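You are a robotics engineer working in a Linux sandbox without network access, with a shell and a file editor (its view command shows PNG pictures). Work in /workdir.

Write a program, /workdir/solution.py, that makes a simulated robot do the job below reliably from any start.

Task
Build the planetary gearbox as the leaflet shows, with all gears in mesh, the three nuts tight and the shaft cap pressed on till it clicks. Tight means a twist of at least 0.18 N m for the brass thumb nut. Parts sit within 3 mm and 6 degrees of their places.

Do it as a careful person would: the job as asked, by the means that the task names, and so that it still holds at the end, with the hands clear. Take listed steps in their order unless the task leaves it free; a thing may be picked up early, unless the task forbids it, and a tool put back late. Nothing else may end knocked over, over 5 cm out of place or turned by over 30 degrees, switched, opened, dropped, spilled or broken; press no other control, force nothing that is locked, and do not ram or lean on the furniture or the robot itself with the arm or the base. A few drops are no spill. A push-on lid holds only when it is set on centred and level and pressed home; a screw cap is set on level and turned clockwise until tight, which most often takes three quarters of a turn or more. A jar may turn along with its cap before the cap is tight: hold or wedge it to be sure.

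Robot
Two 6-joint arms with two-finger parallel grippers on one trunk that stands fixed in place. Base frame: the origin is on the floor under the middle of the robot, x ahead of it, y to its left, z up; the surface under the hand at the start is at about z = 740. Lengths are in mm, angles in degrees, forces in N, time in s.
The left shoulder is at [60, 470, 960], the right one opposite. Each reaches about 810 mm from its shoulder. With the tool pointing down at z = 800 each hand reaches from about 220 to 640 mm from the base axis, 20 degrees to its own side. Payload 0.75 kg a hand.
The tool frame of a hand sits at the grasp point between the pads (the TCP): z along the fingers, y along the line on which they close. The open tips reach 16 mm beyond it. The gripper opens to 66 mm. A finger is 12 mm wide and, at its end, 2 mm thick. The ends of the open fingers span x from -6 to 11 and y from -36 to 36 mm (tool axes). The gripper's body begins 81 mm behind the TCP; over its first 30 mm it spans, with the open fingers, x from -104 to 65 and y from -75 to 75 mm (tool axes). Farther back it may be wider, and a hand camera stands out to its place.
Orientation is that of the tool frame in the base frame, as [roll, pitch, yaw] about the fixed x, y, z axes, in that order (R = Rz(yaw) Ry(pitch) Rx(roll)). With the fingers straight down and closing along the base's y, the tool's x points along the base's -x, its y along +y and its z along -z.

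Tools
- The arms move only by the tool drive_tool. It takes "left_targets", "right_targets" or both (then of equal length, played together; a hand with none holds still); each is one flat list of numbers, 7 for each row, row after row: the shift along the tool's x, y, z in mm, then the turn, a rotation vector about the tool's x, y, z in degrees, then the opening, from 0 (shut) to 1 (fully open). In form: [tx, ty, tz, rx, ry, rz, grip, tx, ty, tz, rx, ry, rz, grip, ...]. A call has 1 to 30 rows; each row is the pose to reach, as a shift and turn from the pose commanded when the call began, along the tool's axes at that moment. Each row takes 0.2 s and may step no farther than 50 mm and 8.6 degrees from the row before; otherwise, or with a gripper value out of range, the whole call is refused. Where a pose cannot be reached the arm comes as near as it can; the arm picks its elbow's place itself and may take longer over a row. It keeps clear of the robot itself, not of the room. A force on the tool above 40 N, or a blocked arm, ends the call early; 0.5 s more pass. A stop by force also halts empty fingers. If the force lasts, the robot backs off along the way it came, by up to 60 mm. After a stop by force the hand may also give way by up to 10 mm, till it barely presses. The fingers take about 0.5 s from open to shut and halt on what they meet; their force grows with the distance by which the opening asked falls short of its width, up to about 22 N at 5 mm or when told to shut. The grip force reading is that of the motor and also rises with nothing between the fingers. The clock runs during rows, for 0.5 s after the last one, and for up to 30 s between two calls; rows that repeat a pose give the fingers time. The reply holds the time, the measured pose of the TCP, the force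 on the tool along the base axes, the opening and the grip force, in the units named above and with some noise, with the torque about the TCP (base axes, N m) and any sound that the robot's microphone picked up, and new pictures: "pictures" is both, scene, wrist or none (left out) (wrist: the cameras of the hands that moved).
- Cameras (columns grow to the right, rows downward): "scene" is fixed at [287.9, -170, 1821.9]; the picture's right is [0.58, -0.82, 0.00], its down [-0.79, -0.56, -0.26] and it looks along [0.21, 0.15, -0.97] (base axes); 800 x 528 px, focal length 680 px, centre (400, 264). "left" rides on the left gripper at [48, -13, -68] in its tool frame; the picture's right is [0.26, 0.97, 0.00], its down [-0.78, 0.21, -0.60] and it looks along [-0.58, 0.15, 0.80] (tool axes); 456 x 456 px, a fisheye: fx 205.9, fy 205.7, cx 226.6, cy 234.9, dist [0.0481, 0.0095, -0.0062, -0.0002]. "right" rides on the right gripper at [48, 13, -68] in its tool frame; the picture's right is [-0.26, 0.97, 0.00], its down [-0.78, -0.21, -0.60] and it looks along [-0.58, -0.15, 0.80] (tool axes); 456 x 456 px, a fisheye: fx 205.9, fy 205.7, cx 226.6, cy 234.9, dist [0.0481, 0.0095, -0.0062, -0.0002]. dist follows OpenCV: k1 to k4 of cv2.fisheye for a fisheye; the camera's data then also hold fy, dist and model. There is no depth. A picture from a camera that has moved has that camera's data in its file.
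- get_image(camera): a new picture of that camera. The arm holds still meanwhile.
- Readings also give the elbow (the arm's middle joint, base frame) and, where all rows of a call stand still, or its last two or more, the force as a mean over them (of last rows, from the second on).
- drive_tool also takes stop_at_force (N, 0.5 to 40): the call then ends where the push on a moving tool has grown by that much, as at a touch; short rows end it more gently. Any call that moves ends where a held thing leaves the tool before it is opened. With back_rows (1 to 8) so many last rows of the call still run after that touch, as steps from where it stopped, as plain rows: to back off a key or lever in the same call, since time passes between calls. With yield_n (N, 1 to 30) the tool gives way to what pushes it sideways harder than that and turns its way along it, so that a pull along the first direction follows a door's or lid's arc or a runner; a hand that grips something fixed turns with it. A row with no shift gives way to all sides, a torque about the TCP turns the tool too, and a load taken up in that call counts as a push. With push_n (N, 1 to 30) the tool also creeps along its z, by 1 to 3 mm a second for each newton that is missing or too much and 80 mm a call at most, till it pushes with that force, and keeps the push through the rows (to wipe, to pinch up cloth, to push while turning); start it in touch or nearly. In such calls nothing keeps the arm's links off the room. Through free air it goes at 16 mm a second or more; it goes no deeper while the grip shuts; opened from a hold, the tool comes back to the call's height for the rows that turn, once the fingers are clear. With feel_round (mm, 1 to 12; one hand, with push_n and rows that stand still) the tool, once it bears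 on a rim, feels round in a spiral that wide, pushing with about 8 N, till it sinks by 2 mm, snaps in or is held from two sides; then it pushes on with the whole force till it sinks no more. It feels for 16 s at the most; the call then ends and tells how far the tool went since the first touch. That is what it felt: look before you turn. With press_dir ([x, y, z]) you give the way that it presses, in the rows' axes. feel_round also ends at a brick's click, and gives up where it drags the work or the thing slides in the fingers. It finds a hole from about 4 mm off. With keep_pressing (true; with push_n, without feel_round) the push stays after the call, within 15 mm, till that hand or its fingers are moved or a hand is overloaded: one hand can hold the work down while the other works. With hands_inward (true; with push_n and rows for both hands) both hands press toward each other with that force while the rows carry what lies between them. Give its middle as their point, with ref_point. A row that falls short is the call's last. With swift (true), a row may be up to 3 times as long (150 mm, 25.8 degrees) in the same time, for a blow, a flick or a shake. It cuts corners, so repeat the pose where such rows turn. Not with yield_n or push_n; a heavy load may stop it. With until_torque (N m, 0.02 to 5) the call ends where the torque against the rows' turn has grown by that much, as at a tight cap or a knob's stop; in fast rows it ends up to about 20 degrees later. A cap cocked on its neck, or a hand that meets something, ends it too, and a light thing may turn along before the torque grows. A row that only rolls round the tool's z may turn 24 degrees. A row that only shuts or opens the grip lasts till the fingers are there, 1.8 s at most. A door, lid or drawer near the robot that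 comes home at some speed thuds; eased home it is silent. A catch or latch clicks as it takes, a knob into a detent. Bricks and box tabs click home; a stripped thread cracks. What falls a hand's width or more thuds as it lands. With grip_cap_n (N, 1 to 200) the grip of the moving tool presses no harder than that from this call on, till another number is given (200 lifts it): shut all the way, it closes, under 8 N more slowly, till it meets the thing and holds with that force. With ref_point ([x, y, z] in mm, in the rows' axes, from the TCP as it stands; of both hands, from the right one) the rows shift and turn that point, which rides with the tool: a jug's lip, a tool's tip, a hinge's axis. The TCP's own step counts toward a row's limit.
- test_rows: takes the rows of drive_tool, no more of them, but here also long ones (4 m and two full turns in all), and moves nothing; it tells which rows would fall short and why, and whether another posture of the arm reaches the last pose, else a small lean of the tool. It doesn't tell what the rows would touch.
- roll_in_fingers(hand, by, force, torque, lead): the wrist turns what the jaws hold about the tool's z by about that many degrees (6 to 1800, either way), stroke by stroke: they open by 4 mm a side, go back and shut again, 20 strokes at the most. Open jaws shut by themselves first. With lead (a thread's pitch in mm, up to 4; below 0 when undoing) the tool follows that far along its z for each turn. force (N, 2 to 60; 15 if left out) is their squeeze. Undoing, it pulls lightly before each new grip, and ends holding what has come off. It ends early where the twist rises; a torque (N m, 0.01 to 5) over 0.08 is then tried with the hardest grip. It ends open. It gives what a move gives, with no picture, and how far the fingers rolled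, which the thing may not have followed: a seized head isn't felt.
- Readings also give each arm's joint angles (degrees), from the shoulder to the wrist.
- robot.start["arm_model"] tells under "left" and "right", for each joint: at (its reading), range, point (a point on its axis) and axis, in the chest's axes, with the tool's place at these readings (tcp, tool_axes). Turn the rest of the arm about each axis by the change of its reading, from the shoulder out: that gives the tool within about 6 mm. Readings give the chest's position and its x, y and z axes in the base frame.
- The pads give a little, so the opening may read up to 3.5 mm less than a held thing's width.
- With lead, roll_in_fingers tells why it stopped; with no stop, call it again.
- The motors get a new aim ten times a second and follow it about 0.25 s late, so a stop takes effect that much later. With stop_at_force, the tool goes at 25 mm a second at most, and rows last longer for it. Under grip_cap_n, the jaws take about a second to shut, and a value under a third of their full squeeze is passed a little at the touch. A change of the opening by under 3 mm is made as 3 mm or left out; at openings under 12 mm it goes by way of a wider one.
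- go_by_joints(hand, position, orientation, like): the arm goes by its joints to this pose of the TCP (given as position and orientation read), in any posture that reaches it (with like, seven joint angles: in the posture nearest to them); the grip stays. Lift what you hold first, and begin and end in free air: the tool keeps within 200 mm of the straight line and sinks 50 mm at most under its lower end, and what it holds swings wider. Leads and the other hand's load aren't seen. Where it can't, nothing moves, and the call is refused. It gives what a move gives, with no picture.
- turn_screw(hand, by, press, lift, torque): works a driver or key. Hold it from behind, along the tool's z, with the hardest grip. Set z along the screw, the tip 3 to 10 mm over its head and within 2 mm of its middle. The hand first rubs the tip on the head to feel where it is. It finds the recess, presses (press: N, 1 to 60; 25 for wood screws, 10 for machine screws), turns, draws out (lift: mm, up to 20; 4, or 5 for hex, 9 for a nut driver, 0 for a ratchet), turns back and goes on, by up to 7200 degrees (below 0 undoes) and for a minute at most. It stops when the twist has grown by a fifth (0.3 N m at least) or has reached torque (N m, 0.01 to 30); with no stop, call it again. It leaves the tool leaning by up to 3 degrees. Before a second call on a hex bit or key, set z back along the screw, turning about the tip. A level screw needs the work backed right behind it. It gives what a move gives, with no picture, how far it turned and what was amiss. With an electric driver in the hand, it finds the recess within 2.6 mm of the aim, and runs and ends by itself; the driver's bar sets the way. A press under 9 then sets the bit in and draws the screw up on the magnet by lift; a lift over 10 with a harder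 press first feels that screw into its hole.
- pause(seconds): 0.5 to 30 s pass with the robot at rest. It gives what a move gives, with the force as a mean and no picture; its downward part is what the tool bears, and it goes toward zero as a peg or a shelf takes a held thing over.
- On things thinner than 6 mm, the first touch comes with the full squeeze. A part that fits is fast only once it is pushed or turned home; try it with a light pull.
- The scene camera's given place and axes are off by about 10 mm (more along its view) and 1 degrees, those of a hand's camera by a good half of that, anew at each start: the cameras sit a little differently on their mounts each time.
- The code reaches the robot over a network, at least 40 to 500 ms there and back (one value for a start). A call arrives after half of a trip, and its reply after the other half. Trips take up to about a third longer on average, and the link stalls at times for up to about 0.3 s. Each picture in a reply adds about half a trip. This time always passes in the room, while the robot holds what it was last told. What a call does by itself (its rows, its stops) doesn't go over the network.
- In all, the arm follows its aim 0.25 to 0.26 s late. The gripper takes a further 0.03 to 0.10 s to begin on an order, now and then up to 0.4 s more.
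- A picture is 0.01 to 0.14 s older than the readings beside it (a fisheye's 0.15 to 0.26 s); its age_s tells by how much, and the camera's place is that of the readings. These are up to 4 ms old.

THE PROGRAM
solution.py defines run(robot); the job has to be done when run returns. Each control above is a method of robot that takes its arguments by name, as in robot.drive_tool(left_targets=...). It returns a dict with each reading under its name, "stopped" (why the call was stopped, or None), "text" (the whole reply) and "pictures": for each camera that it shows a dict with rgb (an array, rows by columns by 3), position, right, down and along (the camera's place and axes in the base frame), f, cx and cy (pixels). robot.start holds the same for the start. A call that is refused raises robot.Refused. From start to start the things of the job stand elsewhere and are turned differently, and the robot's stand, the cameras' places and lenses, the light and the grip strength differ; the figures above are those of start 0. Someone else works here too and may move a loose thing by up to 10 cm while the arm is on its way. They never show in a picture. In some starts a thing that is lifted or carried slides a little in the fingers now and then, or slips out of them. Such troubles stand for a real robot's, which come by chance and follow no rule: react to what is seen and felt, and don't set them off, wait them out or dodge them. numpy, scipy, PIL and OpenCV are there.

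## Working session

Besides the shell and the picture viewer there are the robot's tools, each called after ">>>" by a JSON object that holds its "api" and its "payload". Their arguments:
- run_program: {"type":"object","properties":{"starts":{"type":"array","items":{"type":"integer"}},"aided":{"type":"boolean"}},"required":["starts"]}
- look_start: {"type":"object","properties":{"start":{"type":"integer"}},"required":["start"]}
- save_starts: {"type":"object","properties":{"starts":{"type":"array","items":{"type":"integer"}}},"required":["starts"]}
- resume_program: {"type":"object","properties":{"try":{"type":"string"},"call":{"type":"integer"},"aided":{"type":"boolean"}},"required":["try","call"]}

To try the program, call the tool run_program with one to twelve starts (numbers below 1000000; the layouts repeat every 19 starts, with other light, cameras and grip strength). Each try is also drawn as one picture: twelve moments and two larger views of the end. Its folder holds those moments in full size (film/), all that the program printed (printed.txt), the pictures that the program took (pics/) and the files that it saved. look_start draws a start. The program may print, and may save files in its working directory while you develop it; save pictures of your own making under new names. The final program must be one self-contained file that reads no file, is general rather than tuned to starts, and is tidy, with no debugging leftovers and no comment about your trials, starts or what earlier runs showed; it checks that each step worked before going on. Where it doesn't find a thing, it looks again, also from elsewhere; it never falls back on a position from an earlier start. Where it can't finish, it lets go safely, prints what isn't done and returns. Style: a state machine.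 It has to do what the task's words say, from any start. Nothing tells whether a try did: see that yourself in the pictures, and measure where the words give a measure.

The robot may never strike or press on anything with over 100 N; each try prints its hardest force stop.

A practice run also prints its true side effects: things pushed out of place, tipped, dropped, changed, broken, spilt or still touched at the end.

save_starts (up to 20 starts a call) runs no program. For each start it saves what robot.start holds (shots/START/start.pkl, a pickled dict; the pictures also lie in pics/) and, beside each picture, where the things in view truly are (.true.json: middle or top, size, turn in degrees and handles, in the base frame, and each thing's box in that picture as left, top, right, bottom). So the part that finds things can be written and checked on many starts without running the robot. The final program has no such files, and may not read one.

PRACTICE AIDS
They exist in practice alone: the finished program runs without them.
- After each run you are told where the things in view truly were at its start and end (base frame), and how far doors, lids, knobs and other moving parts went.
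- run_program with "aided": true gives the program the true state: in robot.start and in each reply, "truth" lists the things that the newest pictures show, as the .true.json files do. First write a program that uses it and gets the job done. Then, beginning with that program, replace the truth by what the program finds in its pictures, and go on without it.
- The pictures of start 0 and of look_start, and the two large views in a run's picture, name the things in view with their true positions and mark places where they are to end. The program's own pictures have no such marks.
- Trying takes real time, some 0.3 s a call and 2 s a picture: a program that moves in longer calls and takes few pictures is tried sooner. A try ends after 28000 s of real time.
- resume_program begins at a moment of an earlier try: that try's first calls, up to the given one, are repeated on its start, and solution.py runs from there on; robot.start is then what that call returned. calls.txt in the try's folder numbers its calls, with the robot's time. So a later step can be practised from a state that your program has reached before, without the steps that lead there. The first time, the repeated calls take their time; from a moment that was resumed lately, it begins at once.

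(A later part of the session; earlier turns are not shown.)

```bash
cd /workdir; ls; ls src dev old; wc -l src/*.py dev/*.py old/x*.py
```

```text
build.py
dev
nt.sh
old
pics
runs
shots
solution.py
src
start0
v
dev:
a2.py
a3.py
a4.py
a5.py
armfit.py
ba.py
base0.py
base1.py
cam.py
d5.py
dyn.py
e1.py
e2.py
e3.py
e4.py
fing.py
gauge.py
harness.py
k0.py
lib.py
mont.py
old.pkl
parts0.json
plot.py
sfm.py
sheet.py
show.py
t.py
t1.py
t2.py
t3.py
t4.py
t5.py
t6.py
t7.py
t8.py
t9.py
x0.py
x1.py
x2.py
x3.py
x4.py
y1.py
z1.py

old:
src1
x0.py
x1.py
x2.py
x3.py
x4.py

src:
a_geom.py
b_vision.py
c_parts.py
d_arm.py
e_plan.py
g_work.py
   156 src/a_geom.py
   328 src/b_vision.py
   221 src/c_parts.py
   290 src/d_arm.py
    85 src/e_plan.py
    41 src/g_work.py
    13 dev/a2.py
     9 dev/a3.py
     8 dev/a4.py
     9 dev/a5.py
    37 dev/armfit.py
    40 dev/ba.py
    40 dev/base0.py
    74 dev/base1.py
    16 dev/cam.py
    27 dev/d5.py
    17 dev/dyn.py
    19 dev/e1.py
    16 dev/e2.py
    32 dev/e3.py
    30 dev/e4.py
    64 dev/fing.py
    49 dev/gauge.py
   100 dev/harness.py
    22 dev/k0.py
    63 dev/lib.py
    19 dev/mont.py
    22 dev/plot.py
    49 dev/sfm.py
    11 dev/sheet.py
    10 dev/show.py
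    27 dev/t.py
     8 dev/t1.py
    29 dev/t2.py
     9 dev/t3.py
    11 dev/t4.py
     8 dev/t5.py
    15 dev/t6.py
    17 dev/t7.py
     5 dev/t8.py
    25 dev/t9.py
   126 dev/x0.py
   254 dev/x1.py
    44 dev/x2.py
    36 dev/x3.py
    61 dev/x4.py
    15 dev/y1.py
    12 dev/z1.py
   126 old/x0.py
   254 old/x1.py
    44 old/x2.py
    36 old/x3.py
    61 old/x4.py
  3140 total
```

```bash
cd /workdir; cat src/a_geom.py src/b_vision.py
```

```text
import functools

import cv2
import numpy as np
from scipy import ndimage
from scipy.spatial import ConvexHull
from scipy.spatial.transform import Rotation

# --------------------------------------------------------------------------------------
# Poses (4 x 4 matrices, mm and degrees) and the kinematics of an arm
# --------------------------------------------------------------------------------------
UP = np.array([0.0, 0.0, 1.0])
UPPER_ARM = np.array([59.55, 0.0, 300.0])
FOREARM = 300.0
WRIST_TO_TCP = 199.75
JOINT_LOW = np.array([-170.0, -100.0, 16.0, -170.0, 7.0, -172.0])
JOINT_HIGH = np.array([170.0, 72.0, 170.0, 170.0, 122.0, 172.0])


def turn(vector):
    """The rotation matrix of a rotation vector."""
    return cv2.Rodrigues(np.radians(np.asarray(vector, float)))[0]


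def turn_of(matrix):
    """The rotation vector of a rotation matrix."""
    return Rotation.from_matrix(matrix[:3, :3]).as_rotvec(degrees=True)


def about_z(angle):
    c, s = np.cos(np.radians(angle)), np.sin(np.radians(angle))
    return np.array([[c, -s, 0.0], [s, c, 0.0], [0.0, 0.0, 1.0]])


def about_y(angle):
    c, s = np.cos(np.radians(angle)), np.sin(np.radians(angle))
    return np.array([[c, 0.0, s], [0.0, 1.0, 0.0], [-s, 0.0, c]])


def pose(place=(0, 0, 0), axes=None):
    result = np.eye(4)
    result[:3, 3] = place
    if axes is not None:
        result[:3, :3] = axes
    return result


def inverse(frame):
    return pose(-frame[:3, :3].T @ frame[:3, 3], frame[:3, :3].T)


def apply(frame, points):
    return np.asarray(points, float) @ frame[:3, :3].T + frame[:3, 3]


def nudged(frame, twist):
    """The frame turned about its origin by twist[:3] and shifted by twist[3:]."""
    return pose(frame[:3, 3] + twist[3:], turn(twist[:3]) @ frame[:3, :3])


def twist_between(first, second):
    return np.r_[turn_of(second[:3, :3] @ first[:3, :3].T), second[:3, 3] - first[:3, 3]]


def shifted(frame, shift):
    return pose(frame[:3, 3] + shift, frame[:3, :3])


def raised(frame, height):
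    return shifted(frame, height * UP)


def spun(frame, angle):
    """The frame turned about its own z."""
    return frame @ pose(axes=about_z(angle))


def wrap(angle, period=360.0):
    return (angle + period / 2) % period - period / 2


def length(vector):
    return float(np.linalg.norm(vector))


def unit(vector):
    return vector / (np.linalg.norm(vector, axis=-1, keepdims=True) + 1e-12)


def heading(vector):
    return float(np.degrees(np.arctan2(vector[1], vector[0])))


def toward(angle):
    """Level unit vectors with these headings."""
    angle = np.radians(angle)
    return np.stack([np.cos(angle), np.sin(angle), np.zeros_like(angle)], -1)


def levelled(frame):
    """The frame stood upright."""
    return pose(frame[:3, 3], turn(unit(np.cross(frame[:3, 2], UP)) * lean_of(frame)) @ frame[:3, :3])


def yaw_of(frame):
    return heading(levelled(frame)[:, 0])


def lean_of(frame):
    return float(np.degrees(np.arccos(np.clip(frame[2, 2], -1, 1))))


def tool_axes(azimuth, lean, camera_up=True):
    """Fingers leaning from straight down toward the azimuth, closing along a level line."""
    return about_z(azimuth) @ about_y(180 - lean) @ about_z(180 * camera_up)


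def forward(joints):
    """The tool's pose, seen from the shoulder."""
    upper = about_z(joints[0]) @ about_y(joints[1])
    fore = upper @ about_y(joints[2])
    tool = fore @ about_z(joints[3]) @ about_y(joints[4]) @ about_z(joints[5])
    return pose(upper @ UPPER_ARM + FOREARM * fore[:, 2] + WRIST_TO_TCP * tool[:, 2], tool)


def backward(tool):
    """The joints for tool poses seen from the shoulder; a straight elbow where it is too far."""
    x, y, z = np.moveaxis(tool[..., :3, 3] - WRIST_TO_TCP * tool[..., :3, 2], -1, 0)
    upper, crook = length(UPPER_ARM), np.arctan2(UPPER_ARM[0], UPPER_ARM[2])
    bend = np.arccos(np.clip((x * x + y * y + z * z - upper ** 2 - FOREARM ** 2) / (2 * upper * FOREARM), -1, 1))
    waist = np.arctan2(y, x)
    shoulder = np.arctan2(np.hypot(x, y), z) - np.arctan2(FOREARM * np.sin(bend), upper + FOREARM * np.cos(bend)) - crook
    pitch = (shoulder + bend + crook)[..., None]
    out = np.cos(waist)[..., None] * tool[..., 0, :3] + np.sin(waist)[..., None] * tool[..., 1, :3]
    aside = np.cos(waist)[..., None] * tool[..., 1, :3] - np.sin(waist)[..., None] * tool[..., 0, :3]
    across = np.cos(pitch) * out - np.sin(pitch) * tool[..., 2, :3]
    along = np.sin(pitch) * out + np.cos(pitch) * tool[..., 2, :3]
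    return np.degrees(np.stack([waist, shoulder, bend + crook, np.arctan2(aside[..., 2], across[..., 2]),
                                np.arccos(np.clip(along[..., 2], -1, 1)), np.arctan2(along[..., 1], -along[..., 0])], -1))


def joint_room(joints):
    """How far the joints stay inside their ranges (below 0: outside)."""
    return np.minimum(joints - JOINT_LOW, JOINT_HIGH - joints).min(-1)


def jacobian(joints, point=(0, 0, 0)):
    """Turn (degrees) and shift of a point of the tool per degree of each joint, seen from the shoulder."""
    upper = about_z(joints[0]) @ about_y(joints[1])
    fore = upper @ about_y(joints[2])
    tool = forward(joints)
    elbow = upper @ UPPER_ARM
    wrist = elbow + FOREARM * fore[:, 2]
    axes = np.array([UP, upper[:, 1], upper[:, 1], fore[:, 2], fore @ about_z(joints[3])[:, 1], tool[:3, 2]])
    arms = apply(tool, point) - np.array([0 * UP, 0 * UP, elbow, wrist, wrist, wrist])
    return np.vstack([axes.T, np.radians(np.cross(axes, arms)).T])


# --------------------------------------------------------------------------------------
# Pictures of a hand camera, and fitting the edges of a known shape to them
# --------------------------------------------------------------------------------------
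FIELD_OF_VIEW = 62.0
FINGER_BODY = np.array([(-2, 0, 16), (8, 0, 16), (-2, 2, 16), (8, 2, 16), (18, 25, -36), (24, 31, -46),
                        (27, 31, -54), (29, 6, -50), (18, 5, -36), (-27, 6.7, -50), (-27, 28, -50),
                        (-34, 8, -72), (-34, 30, -72), (28, 8, -66), (28, 30, -66)], float)
FINGER_FACES = ConvexHull(FINGER_BODY).equations
BAR = (10.0, -71.3)
HUES = {"light": (0.33, 0.34, 0.33), "teal": (-1.0, 0.5, 0.5), "yellow": (0.5, 0.5, -1.3), "red": (1.0, -1.0, 0.0),
        "blue": (-0.7, -0.3, 1.0), "green": (-0.7, 1.0, -0.3), "white": (0.0, 0.0, 1.0), "steel": (-0.9, 0.0, 1.4)}


class Lens:
    """A fisheye lens."""

    def __init__(self, picture):
        self.focal = np.array([picture["f"], picture["fy"]])
        self.centre = np.array([picture["cx"], picture["cy"]])
        self.dist = picture["dist"]
        rows, columns = np.indices(picture["rgb"].shape[:2])
        self.field = self.rays(np.dstack([columns, rows])).astype(np.float32)
        self.inside = self.field[..., 2] > np.cos(np.radians(FIELD_OF_VIEW))
        self.inside[:3] = self.inside[-3:] = self.inside[:, :3] = self.inside[:, -3:] = False

    def stretch(self, angle):
        square, k = angle * angle, self.dist
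        return 1 + square * (k[0] + square * (k[1] + square * (k[2] + square * k[3])))

    def project(self, points):
        aside = np.hypot(points[..., 0], points[..., 1]) + 1e-9
        angle = np.minimum(np.arctan2(aside, points[..., 2]), 1.7)
        return (angle * self.stretch(angle) / aside)[..., None] * points[..., :2] * self.focal + self.centre

    def rays(self, pixels):
        flat = (pixels - self.centre) / self.focal
        angle = bent = np.linalg.norm(flat, axis=-1, keepdims=True) + 1e-9
        for _ in range(6):
            angle = bent / self.stretch(angle)
        return np.concatenate([np.sin(angle) * flat / bent, np.cos(angle)], -1)


def sample(image, pixels, smooth=True):
    """The image's values at these pixels, which may have any shape."""
    flat = pixels.reshape(-1, 2).astype(np.float32)
    padded = np.resize(flat, (len(flat) // 1024 + 1, 1024, 2)) if len(flat) else np.zeros((1, 1, 2), np.float32)
    values = cv2.remap(image, padded, None, cv2.INTER_LINEAR if smooth else cv2.INTER_NEAREST)
    return values.reshape(-1, *image.shape[2:])[:len(flat)].reshape(pixels.shape[:-1] + image.shape[2:])


class Shot:
    """A picture with the joints and the opening at that moment, and where its camera was."""

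    def __init__(self, rgb, lens, joints, gap):
        self.rgb, self.lens, self.joints, self.gap = rgb.astype(np.float32), lens, joints, gap
        self.camera = self.mount = self.free = None
        self.planes = {}

    def locate(self, camera, mount):
        """Set the camera's pose in the room and on the tool, and mask the fingers."""
        self.camera, self.mount = camera, mount
        rays = self.lens.field @ np.float32(mount[:3, :3].T)
        hidden = np.uint8(~self.lens.inside | (rays[..., 2] * (mount[0, 3] - BAR[0]) < -rays[..., 0] * (BAR[1] - mount[2, 3])))
        for side in (-1, 1):
            body = apply(inverse(mount), (FINGER_BODY + (0, self.gap / 2, 0)) * (1, side, 1))
            along = np.linspace(0, 1, 12)[:, None, None, None]
            pixels = self.lens.project((body[:, None] * along + body[None] * (1 - along)).reshape(-1, 3))
            cv2.fillConvexPoly(hidden, cv2.convexHull(np.int32(np.round(pixels))), 1)
        self.free = ndimage.distance_transform_edt(hidden == 0).astype(np.float32)

    @property
    def tool(self):
        return self.camera @ inverse(self.mount)

    @property
    def eye(self):
        return self.camera[:3, 3]

    def plane(self, hue):
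        if hue not in self.planes:
            self.planes[hue] = self.rgb @ np.float32(HUES[hue])
        return self.planes[hue]

    def pixels(self, points):
        return self.lens.project((points - self.eye) @ self.camera[:3, :3])

    def sees(self, points, margin=2.0):
        return sample(self.free, self.pixels(np.asarray(points, float))) > margin

    def sees_between_fingers(self, points):
        """Which points of a held part no finger stands in front of."""
        ends = np.vstack([self.mount[:3, 3], apply(inverse(self.tool), points)])
        seen = sample(np.uint8(self.lens.inside), self.pixels(points), False) > 0
        for side in (-1, 1):
            outside = (ends * (1, side, 1) - (0, self.gap / 2 + 0.3, 0)) @ FINGER_FACES[:, :3].T + FINGER_FACES[:, 3]
            fall = outside[1:] - outside[0]
            crossing = outside[1:] / np.where(abs(fall) < 1e-9, 1e-9, fall)
            seen &= np.where(fall > 0, crossing, 0).max(1).clip(0) >= np.where(fall < 0, crossing, 1).min(1)
        return seen

    def on_level(self, pixels, height):
        """Where the rays through these pixels meet a level plane."""
        rays = self.lens.rays(np.asarray(pixels, float)) @ self.camera[:3, :3].T
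        return self.eye + rays * (height - self.eye[2]) / np.minimum(rays[..., 2:], -0.02)


def level_grid(middle, reach, step):
    """Points of a level square; rows run along y, columns along x."""
    line = np.arange(-reach, reach + step / 2, step)
    return np.dstack([*np.meshgrid(line, line), np.zeros((len(line), len(line)))]) + middle


def hidden_by(drums, eye, points):
    """Which points the upright drums (x, y, low, high, radius) hide from the eye."""
    if not len(drums):
        return np.zeros(len(points), bool)
    drums, way = np.asarray(drums, float), (eye - points)[:, None]
    rise = np.where(abs(way[..., 2]) < 1e-6, 1e-6, way[..., 2])
    ends = [(drums[:, k] + inset - points[:, 2:]) / rise for k, inset in ((2, 0.3), (3, -0.3))]
    first, last = np.maximum(np.minimum(*ends), 0), np.minimum(np.maximum(*ends), 1)
    offset = points[:, None, :2] - drums[:, :2]
    nearest = np.clip(-(offset * way[..., :2]).sum(-1) / ((way[..., :2] ** 2).sum(-1) + 1e-9), first, last)
    apart = np.linalg.norm(offset + nearest[..., None] * way[..., :2], axis=-1)
    return ((first < last) & (apart < drums[:, 4] - 0.3)).any(1)


class Shape:
    """The edges of a thing in its own frame.

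    An edge point holds: place (3), direction (3), outward (3), the drop to the lower rim that
    makes the outline on the near side, the step (1: brighter inside, -1: darker, 0: either)
    and the hue in which it shows.
    """

    def __init__(self):
        self.points = np.zeros((0, 12))
        self.walls, self.solids, self.bulk = [], [], []

    def add(self, places, directions, outward, step, hue="light", drop=0.0):
        tail = np.tile([drop, step, list(HUES).index(hue)], (len(places), 1))
        self.points = np.vstack([self.points, np.hstack([places, np.broadcast_to(directions, places.shape),
                                                         np.broadcast_to(outward, places.shape), tail])])
        return self

    def rim(self, middle, radius, step, hue="light", drop=0.0, arc=(0, 360), spacing=1.2):
        count = int(np.clip(np.radians(arc[1] - arc[0]) * radius / spacing, 6, 160))
        angles = arc[0] + (arc[1] - arc[0]) * (np.arange(count) + 0.5) / count
        return self.add(middle + radius * toward(angles), toward(angles + 90), toward(angles), step, hue, drop)

    def line(self, start, end, outward, step, hue="light", drop=0.0, spacing=1.5):
        start, end = np.array(start, float), np.array(end, float)
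        along = np.linspace(0, 1, max(2, int(length(end - start) / spacing)))[:, None]
        return self.add(start + along * (end - start), unit(end - start), np.array(outward, float), step, hue, drop)

    def wall(self, middle, radius, drop, step, hue="light"):
        """The two straight outlines of an upright drum whose top is at the middle."""
        self.walls.append((np.array(middle, float), radius, drop, step, hue))
        return self

    def solid(self, middle, radius, drop):
        self.solids.append((middle[0], middle[1], middle[2] - drop, middle[2], radius))
        return self

    def bulge(self, middles, radius):
        """Drums with their tops at these middles, which the gripper has to keep clear of."""
        self.bulk += [(*middle, radius) for middle in np.atleast_2d(middles)]
        return self

    def seen_from(self, eye):
        """The edge points that show from this place."""
        view = Shape()
        view.points = self.points.copy()
        near = ((eye - self.points[:, :3]) * self.points[:, 6:9]).sum(1) > 0
        view.points[:, 2] -= near * self.points[:, 9]
        for middle, radius, drop, step, hue in self.walls:
            apart = length((eye - middle)[:2])
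            if apart > 3 * radius:
                for side in (-1, 1):
                    outward = toward(heading(eye - middle) + side * np.degrees(np.arccos(radius / apart)))
                    top = middle + radius * outward
                    view.line(top - UP, top - (drop - 1) * UP, outward, step, hue)
        return view.points[~hidden_by(self.solids, eye, view.points[:, :3])]


def edge_profiles(shot, edges, frame, reach):
    """Pixels and normals of the edges, and the steepness of the picture across each of them.

    The frame leads from the edges' own axes to those of the camera.
    """
    places = apply(frame, edges[:, :3])
    pixels = shot.lens.project(places)
    along = unit(shot.lens.project(places + 0.1 * edges[:, 3:6] @ frame[:3, :3].T) - pixels)
    normals = along[:, ::-1] * (1, -1)
    outward = shot.lens.project(places + 0.1 * edges[:, 6:9] @ frame[:3, :3].T) - pixels
    normals = normals * np.where((outward * normals).sum(1) < 0, -1, 1)[:, None]
    across = np.arange(-reach - 3, reach + 3.1, 0.5)
    spots = (pixels[:, None, None] + across[:, None, None] * normals[:, None, None]
             + np.array([-0.7, 0.7])[:, None] * along[:, None, None])
    values = np.zeros(spots.shape[:2], np.float32)
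    for index in np.unique(edges[:, 11]):
        chosen = edges[:, 11] == index
        values[chosen] = sample(shot.plane(list(HUES)[int(index)]), spots[chosen]).mean(-1)
    slope = -2 * ndimage.gaussian_filter1d(values, 1.6, axis=1, order=1)[:, 5:-5]
    return pixels, normals, np.where(edges[:, 10:11] == 0, abs(slope), slope * edges[:, 10:11])


def match_edges(shot, edges, frame, reach):
    """For each edge point: the pixel where it truly shows, the normal there, and a weight."""
    pixels, normals, slope = edge_profiles(shot, edges, frame, reach)
    across = (np.arange(slope.shape[1]) - (slope.shape[1] - 1) / 2) / 2
    before, here, after = slope[:, :-2], slope[:, 1:-1], slope[:, 2:]
    merit = np.where((here >= before) & (here > after), here, 0) * np.exp(-(across[1:-1] / reach) ** 2)
    best = np.arange(len(edges)), merit.argmax(1)
    bend = np.minimum(before[best] - 2 * here[best] + after[best], -1e-6)
    shift = across[1:-1][best[1]] + np.clip((before[best] - after[best]) / (4 * bend), -0.3, 0.3)
    weights = np.where(merit[best] > 0, np.clip((here[best] - 1.0) / 8.0, 0, 1), 0)
    return pixels + shift[:, None] * normals, normals, weights


def edge_equations(shot, edges, frame, reach):
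    """Rows that tie a twist of the edges' frame (in its own axes) to how far each edge is off."""
    found, normals, weights = match_edges(shot, edges, frame, reach)
    places = apply(frame, edges[:, :3])
    pixels = shot.lens.project(places)
    slopes = np.stack([((shot.lens.project(places + 0.05 * frame[:3, k]) - pixels) * normals).sum(1) / 0.05
                       for k in range(3)], 1)
    return np.hstack([np.radians(np.cross(edges[:, :3], slopes)), slopes]), ((found - pixels) * normals).sum(1), weights


class Fit:
    """A fitted pose, what the edges tell of its twist, and the share of the edges that matched."""

    def __init__(self, frame, information, share, count):
        self.frame, self.information, self.share, self.count = frame, information, share, count


def own_twist(first, second):
    """The twist from one frame to another in the axes of the first."""
    return twist_between(np.eye(4), inverse(first) @ second)


def fit_edges(views, frame, spread, reaches, expected=None):
    """Move the frame till its edges lie on those of the pictures.

    views(frame) lists (shot, camera pose, edges); spread says how far each part of the
    twist may be from the expected frame; reaches says how many pixels to search, round by round.
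    """
    expected = frame if expected is None else expected
    prior = np.diag(1.0 / np.square(spread))
    fit = Fit(frame, np.zeros((6, 6)), 0.0, 0)
    for reach in reaches:
        parts = [edge_equations(shot, edges, inverse(camera) @ fit.frame, reach)
                 for shot, camera, edges in views(fit.frame) if len(edges)]
        if not parts:
            return Fit(fit.frame, np.zeros((6, 6)), 0.0, 0)
        rows, misses, weights = (np.concatenate(column) for column in zip(*parts))
        twist, pull = np.zeros(6), prior @ own_twist(fit.frame, expected)
        for width in (reach, reach / 2, max(reach / 4, 0.5), max(reach / 5, 0.4)):
            trusted = weights / (1 + ((misses - rows @ twist) / width) ** 2) ** 2
            information = (rows * trusted[:, None]).T @ rows
            twist = np.linalg.solve(information + prior, rows.T @ (trusted * misses) + pull)
        matched = (weights > 0.1) & (abs(misses - rows @ twist) < 0.8)
        fit = Fit(fit.frame @ nudged(np.eye(4), twist), information, float(matched.mean()), int(matched.sum()))
    return fit


def edges_in_view(shot, shape, frame, others=()):
    """The edges of a placed shape that neither the fingers nor the other drums hide."""
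    edges = shape.seen_from(apply(inverse(frame), shot.eye))
    places = apply(frame, edges[:, :3])
    seen = shot.sees(places, 3.5)
    near = np.linalg.norm(places - shot.tool[:3, 3], axis=1) < 26
    if near.any():
        seen[near] = shot.sees_between_fingers(places[near])
    return edges[seen & ~hidden_by(others, shot.eye, places)]


def fit_shape(shots, shape, frame, spread, reaches=(4, 2.5, 1.5, 1.5), others=(), expected=None):
    return fit_edges(lambda now: [(shot, shot.camera, edges_in_view(shot, shape, now, others)) for shot in shots],
                     frame, spread, reaches, expected)


def edge_strength(shot, shape, frame, others=()):
    """How well the picture bears out the shape's edges at this very pose."""
    edges = edges_in_view(shot, shape, frame, others)
    if len(edges) < 8:
        return 0.0
    return float(np.clip(edge_profiles(shot, edges, inverse(shot.camera) @ frame, 1)[2].max(1), -8, 12).mean())


def finger_edges(gap, eye):
    """The edges of both fingers in the tool frame that stand out against the room."""
    shape = Shape()
    for side in (-1, 1):
        def at(x, y, z):
            return x, side * (y + gap / 2), z
        if side * eye[1] < gap / 2 - 6:
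            shape.line(at(-3.0, 0.15, 13.4), at(-25.1, 6.33, -46.7), (-1, 0, 0), -1, spacing=2.7)
        shape.line(at(0.2, -0.12, 16), at(5.8, -0.12, 16), (0, 0, 1), -1, spacing=0.9)
        shape.line(at(8.18, 3.16, 13.4), at(16.8, 22.67, -30.8), (0.5, side, 0), -1, spacing=2.0)
    return shape.points


def fit_mount(shots, given):
    """Where the camera truly sits on the tool, from the fingers in pictures with several openings."""
    steps = np.arange(-24, 25, 2.0)
    shifts = np.stack(np.meshgrid(steps, steps, steps), -1).reshape(-1, 3)
    score = np.zeros(len(shifts))
    for shot in shots:
        edges = finger_edges(shot.gap, given[:3, 3])[::3]
        normals = edge_profiles(shot, edges, inverse(given), 1)[1]
        pixels = shot.lens.project((edges[:, :3] - given[:3, 3] - shifts[:, None]) @ given[:3, :3])
        soft = np.log(cv2.GaussianBlur(shot.plane("light"), (0, 0), 2) + 10)
        score += (sample(soft, pixels + 4 * normals) - sample(soft, pixels - 4 * normals)).mean(1)
    mount = shifted(given, shifts[score.argmax()])

    def views(tool):
        result = []
        for shot in shots:
            edges = finger_edges(shot.gap, (inverse(tool) @ mount)[:3, 3])
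            pixels = shot.lens.project(apply(inverse(mount) @ tool, edges[:, :3]))
            result.append((shot, mount, edges[sample(np.uint8(shot.lens.inside), pixels, False) > 0]))
        return result
    fit = fit_edges(views, np.eye(4), (0.7, 0.7, 0.7, 10, 10, 10), (6, 4, 3, 2, 2))
    fit.frame = inverse(fit.frame) @ mount
    return fit
```

```bash
cd /workdir; cat src/c_parts.py src/g_work.py
```

```text
# --------------------------------------------------------------------------------------
# The kit. The base's frame lies in the middle of the top of its disc, x toward a socket.
# --------------------------------------------------------------------------------------
ORIGIN = np.zeros(3)
DISC_LEVEL = 756.5
BOARD, TABLE = -8.5, -16.5
DISC_RADIUS = 87.1
SOCKET_TOP, POST_TOP, STUD_TOP, LEDGE_TOP, POCKET_TOP = 12.9, 33.2, 53.1, 11.0, 9.3
SOCKETS = 36.0 * toward(np.array([0.0, 120.0, 240.0]))
POSTS = 75.1 * toward(np.array([60.0, 180.0, 300.0]))


def base_shape(outline=True, sockets=(0, 1, 2), pocket=True, ledges=True, posts=True):
    shape = Shape().bulge(ORIGIN, DISC_RADIUS).bulge(SOCKETS + 15 * UP, 8).bulge(POCKET_TOP * UP, 15)
    shape.bulge(POSTS + POST_TOP * UP, 8).bulge(POSTS + STUD_TOP * UP, 3).bulge(0.83 * POSTS + 15 * UP, 10)
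    if outline:
        shape.rim(np.zeros(3), DISC_RADIUS, -1, drop=-BOARD)
    for index, socket in enumerate(SOCKETS + SOCKET_TOP * UP):
        shape.solid(socket, 7.5, SOCKET_TOP)
        if index in sockets:
            shape.rim(socket, 4.1, -1).rim(socket, 7.8, 1, spacing=2.5)
    if pocket:
        shape.rim(POCKET_TOP * UP, 14.6, 1, spacing=3).rim(POCKET_TOP * UP, 11.8, -1, spacing=3)
    for post in POSTS:
        shape.solid(post + POST_TOP * UP, 7.8, POST_TOP).solid(post + STUD_TOP * UP, 3.0, STUD_TOP)
        if posts:
            shape.wall(post + POST_TOP * UP, 7.8, POST_TOP - LEDGE_TOP, -1)
            shape.rim(post + POST_TOP * UP, 7.8, 0, spacing=2).rim(post + STUD_TOP * UP, 2.3, 1, "white")
        if ledges:
            out, aside = unit(post), np.cross(UP, unit(post))
            front = 55.5 * out + LEDGE_TOP * UP
            shape.line(front - 6 * aside, front + 6 * aside, -out, 1)
    return shape


def find_disc(shot, level):
    """The middle of the dark disc as a picture of a roughly known camera shows it, or None."""
    grid = level_grid(shot.on_level(shot.lens.centre, level), 400, 4.0)
    pixels = shot.pixels(grid)
    valid = np.float32((sample(shot.free, pixels) > 3) & (np.linalg.norm(grid - shot.eye, axis=-1) < 600))
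    shade = np.log(sample(cv2.GaussianBlur(shot.plane("light"), (0, 0), 1.0), pixels) + 15) * valid
    offsets = level_grid(np.zeros(3), 128, 4.0)
    apart = np.linalg.norm(offsets, axis=-1)
    sector = (np.arctan2(offsets[..., 1], offsets[..., 0]) % (2 * np.pi) * 8 / (2 * np.pi)).astype(int)

    def mean(area):
        kernel = np.float32(area) / area.sum()
        seen = cv2.filter2D(valid, -1, kernel, borderType=cv2.BORDER_CONSTANT)
        total = cv2.filter2D(shade, -1, kernel, borderType=cv2.BORDER_CONSTANT)
        return np.where(seen > 0.4, total / np.maximum(seen, 0.1), np.nan)
    best = 0.25, None, None
    for scale in (0.88, 1.0, 1.14):
        radius = scale * DISC_RADIUS
        steps = np.array([mean((sector == k) & (apart > radius + 3) & (apart < radius + 22))
                          - mean((sector == k) & (apart < radius - 3) & (apart > radius - 30)) for k in range(8)])
        score = np.sort(np.where(np.isnan(steps), 0.1, steps), axis=0)[:5].mean(0)
        if score.max() > best[0]:
            best = score.max(), grid[np.unravel_index(score.argmax(), score.shape)], scale
    return None if best[1] is None else shot.eye + (best[1] - shot.eye) / best[2]


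def find_base(shot, level):
    """The base's pose in a picture of a roughly known camera, or None."""
    middle = find_disc(shot, level)
    if middle is None:
        return None
    disc = fit_shape([shot], base_shape(True, (), False, False, False), pose(middle), (4, 4, 0.01, 30, 30, 30),
                     (10, 8, 5, 3, 2)).frame
    details = base_shape(outline=False)
    angles = np.arange(-60, 60, 2.0)
    best = angles[np.argmax([edge_strength(shot, details, spun(disc, angle)) for angle in angles])]
    fit = fit_shape([shot], base_shape(), spun(disc, best), (4, 4, 4, 30, 30, 30), (3, 2.5, 2, 1.5, 1.5))
    return fit if fit.share > 0.45 and fit.count > 100 else None


def add_teeth(shape, count, flank, hue, inward=False):
    """The flanks (radius, half thickness) of the teeth on a top face; one tooth points along x."""
    flank = np.array(flank, float)
    for angle in np.arange(count) * 360.0 / count:
        out, aside = toward(angle), toward(angle + 90)
        for side in (-1, 1):
            corners = flank[:, :1] * out + side * flank[:, 1:] * aside
            shape.add((corners[1:] + corners[:-1]) / 2, unit(np.diff(corners, axis=0)), side * aside, 1, hue)
        if not inward:
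            gap = toward(angle + 180 / count)
            shape.add(np.array([GEAR_ROOT * gap]), np.cross(UP, gap), gap, 1, hue)
    return shape


GEAR_ROOT = 15.6
GEAR_FLANK = ((16.4, 1.65), (17.6, 1.5), (18.6, 1.15), (19.6, 0.65))
RING_FLANK = ((52.6, 0.7), (54.0, 1.25), (55.4, 1.9))
CRANK_ARM = 40.0


def dowel_shape():
    return Shape().rim(ORIGIN, 3.1, 1, "steel", spacing=0.6).solid(ORIGIN, 4.0, 30).bulge(ORIGIN, 4.0)


def bearing_shape():
    seal = -0.9 * UP
    shape = Shape().rim(seal, 9.5, 1, "blue").rim(seal, 6.0, -1, "blue")
    return shape.rim(seal, 9.5, -1).rim(seal, 6.0, 1).solid(seal, 11.0, 6).bulge(ORIGIN, 11.0)


def planet_shape():
    shape = add_teeth(Shape(), 18, GEAR_FLANK, "teal").rim(ORIGIN, 4.2, -1, "teal")
    return shape.solid(ORIGIN, 17.0, 14).bulge(ORIGIN, 20.0)


def sun_shape():
    shape = add_teeth(Shape(), 18, GEAR_FLANK, "yellow").solid(ORIGIN, 17.0, 14).solid(31 * UP, 7.0, 31)
    shape.rim(39 * UP, 3.1, 1, "steel", spacing=0.8).solid(39 * UP, 4.0, 8)
    return shape.bulge(ORIGIN, 20.0).bulge(31 * UP, 7.0).bulge(39 * UP, 4.0)


def ring_shape():
    shape = add_teeth(Shape(), 54, RING_FLANK, "red", True).rim(ORIGIN, 64.0, 1, "red", drop=14)
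    for middle in 58.2 * toward(np.arange(0.0, 360.0, 7.5)):
        shape.solid(middle, 5.6, 14).bulge(middle, 6.0)
    return shape


def cover_shape():
    shape = Shape().rim(ORIGIN, 7.6, -1, "white")
    for angle in (0.0, 120.0, 240.0):
        out, aside = toward(angle), toward(angle + 90)
        shape.rim(ORIGIN, 17.0, 1, "white", arc=(angle + 34, angle + 86))
        shape.rim(75 * out, 11.0, 1, "white", arc=(angle - 125, angle + 125)).rim(75 * out, 4.3, -1, "white")
        for along, radius in ((0, 17.0), (22, 8.0), (31, 8.0), (40, 8.0), (49, 8.0), (58, 8.0), (75, 11.0)):
            shape.solid(along * out, radius, 10).bulge(along * out, radius)
        for side in (-1, 1):
            shape.line(18 * out + side * 8 * aside, 63 * out + side * 8 * aside, side * aside, 1, "white", spacing=2.5)
    return shape


def nut_shape():
    shape = Shape().rim(ORIGIN, 13.0, 1, "yellow", drop=8.7).rim(ORIGIN, 3.35, -1, spacing=0.8)
    return shape.solid(ORIGIN, 13.0, 9).bulge(ORIGIN, 13.0)


def crank_shape():
    shape = Shape().rim(ORIGIN, 13.0, 1, "green", drop=8, arc=(35, 325)).bulge(ORIGIN, 13.0)
    for angle in np.arange(0.0, 360.0, 60.0):
        out, aside = toward(angle), toward(angle + 90)
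        shape.line(6.1 * out - 2.4 * aside, 6.1 * out + 2.4 * aside, out, -1, "green", spacing=1.1)
    for side in (-1, 1):
        shape.line((15, 7 * side, 0), (31, 7 * side, 0), (0, side, 0), 1, "green", drop=8)
    handle = np.array([CRANK_ARM, 0.0, 26.0])
    shape.rim(handle, 6.9, -1, drop=25).wall(handle, 6.9, 20, -1).solid(handle, 6.9, 26)
    return shape.bulge(handle, 7.0).bulge([(18, 0, 0), (28, 0, 0)], 7.0)


def cap_shape():
    shape = Shape().rim(ORIGIN, 9.2, 1, "red", drop=14, spacing=1.0).wall(ORIGIN, 9.2, 14, 1, "red")
    return shape.solid(ORIGIN, 9.2, 15).bulge(ORIGIN, 9.5)


class Hold:
    """Where on a part the corner of the fingers goes, which way they point, and the width between them."""

    def __init__(self, point, azimuth, width, cost=0.0):
        self.point, self.azimuth, self.width, self.cost = np.array(point, float), azimuth, width, cost

    def tool(self, lean):
        """The tool's pose in the frame of the part."""
        axes = tool_axes(self.azimuth, lean)
        return pose(self.point + toward(self.azimuth) - axes @ CORNER, axes)


class Kind:
    """A sort of part: how far it reaches below its frame, and after what turn it looks the same (0: any)."""

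    def __init__(self, name, shape, depth, period, holds):
        self.name, self.shape, self.depth, self.period, self.holds = name, shape, depth, period, holds
        bulk = np.array(shape.bulk)
        self.radius = float((np.hypot(bulk[:, 0], bulk[:, 1]) + bulk[:, 3]).max())


def all_round(point, width, cost=lambda azimuth: 0.0):
    return [Hold(point, azimuth, width, cost(azimuth)) for azimuth in np.arange(0.0, 360.0, 5.0)]


CORNER = np.array([-2.0, 0.0, 16.0])
BASE_SHAPE = base_shape()
DOWEL = Kind("dowel", dowel_shape(), 30, 0, all_round(-14 * UP, 8))
BEARING = Kind("bearing", bearing_shape(), 7, 0, all_round(-3.5 * UP, 22))
SUN = Kind("sun gear", sun_shape(), 22, 20, all_round(5 * UP, 14))
PLANET = Kind("planet gear", planet_shape(), 14, 20, all_round(-9 * UP, 39.5, lambda azimuth: abs(wrap(azimuth, 20)) / 8))
RING = Kind("ring gear", ring_shape(), 14, 360 / 54, [Hold(58.2 * toward(angle) - 7 * UP, angle + side, 12)
                                                      for angle in np.arange(0.5, 54) * 360 / 54 for side in (-90, 90)])
COVER = Kind("cover", cover_shape(), 10, 120, [Hold(32 * toward(angle) - 6 * UP, angle + side, 16)
                                               for angle in (0.0, 120.0, 240.0) for side in (0, 180)])
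NUT = Kind("nut", nut_shape(), 14, 0, all_round(-6.5 * UP, 26))
CRANK = Kind("crank", crank_shape(), 8.5, 360, [hold for hold in all_round(-5.5 * UP, 26) if abs(wrap(hold.azimuth, 180)) < 42]
             + all_round((CRANK_ARM, 0, 12), 14, lambda azimuth: 3.0))
CAP = Kind("cap", cap_shape(), 15, 0, all_round(-6 * UP, 19))


class Part:
    def __init__(self, kind, frame):
        self.kind, self.frame, self.seat = kind, frame, None

    @property
    def place(self):
        return self.frame[:3, 3]


def placed_bulk(shape, frame):
    """The drums (x, y, top, radius) that a placed shape fills."""
    bulk = np.array(shape.bulk)
    middles = apply(frame, bulk[:, :3])
    return np.c_[middles[:, :2], middles[:, 2] + bulk[:, 3] * np.sin(np.radians(lean_of(frame))), bulk[:, 3]]


def placed_solids(shape, frame):
    """The drums (x, y, low, high, radius) with which a placed shape hides what lies behind it."""
    return [(*apply(frame, (x, y, high))[:2], frame[2, 3] + low, frame[2, 3] + high, radius)
            for x, y, low, high, radius in shape.solids]


# --------------------------------------------------------------------------------------
# Calibration: each arm learns its true geometry from its own fingers and from the base
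# --------------------------------------------------------------------------------------
CALIBRATION_VIEWS = ((40, 130, 20, 40), (150, 110, 15, 50), (30, 110, 55, 45), (110, 190, 60, 20), (60, 95, 15, 30), (0, 80, 25, 42))


def calibrate(hand, attempt):
    """Tie the hand to the frame of the base as it stands; raise Trouble if that fails."""
    hand.shoulder, hand.offsets, hand.mount, hand.sightings = hand.given_shoulder, np.zeros(6), hand.given_mount, []
    shots = []
    for gap in (66, 33, 10):
        hand.opening = gap
        spot = np.array([470, hand.sign * (60 + 2.5 * gap), 0]) + 70 * min(attempt, 1) * toward(140.0 * attempt)
        shots.append(hand.move(hand.view_pose(spot, 960), pace=45, look=True))
    hand.fingers = fit_mount(shots, hand.given_mount)
    hand.mount, hand.opening = hand.fingers.frame, FULL_GAP
    found = [(fit, shot) for shot in shots for fit in [find_base(hand.locate(shot), DISC_LEVEL)] if fit]
    note(hand.side, 'mount', twist_between(hand.given_mount, hand.mount), hand.fingers.share, [(f.count, round(f.share, 2)) for f, _ in found])  # dev
    if not found or hand.fingers.share < 0.4:
        raise Trouble(f"the {hand.side} camera does not see the base and its own fingers")
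    fit, shot = max(found, key=lambda pair: pair[0].count)
    to_work = inverse(pose(np.r_[fit.frame[:2, 3], DISC_LEVEL], about_z(yaw_of(fit.frame))))
    hand.shoulder, fit.frame = to_work @ hand.shoulder, to_work @ fit.frame
    miss = hand.learn(hand.locate(shot), fit)
    for back, height, swing, lean in CALIBRATION_VIEWS:
        place = -back * toward(hand.bearing_to(ORIGIN) - hand.sign * swing)
        shot = hand.move(hand.view_pose(place, height, swing, lean), pace=45, look=True)
        fit = fit_shape([shot], BASE_SHAPE, np.eye(4), (3, 3, 3, 15, 15, 15), (14, 10, 7, 4, 2.5, 1.5, 1.5))
        if fit.share < 0.6:
            shot = hand.shot()
            fit = find_base(shot, 0.0)
        if fit:
            miss = hand.learn(shot, fit)
            note('   ', twist_between(np.eye(4), fit.frame), fit.share, fit.count, miss)  # dev
        if miss > 3:
            break
    note('offsets', hand.offsets, 'shoulder', twist_between(np.eye(4), hand.shoulder))  # dev
    if miss > 3 or len(hand.sightings) < 6:
        raise Trouble(f"the {hand.side} camera's views of the base do not agree")
```

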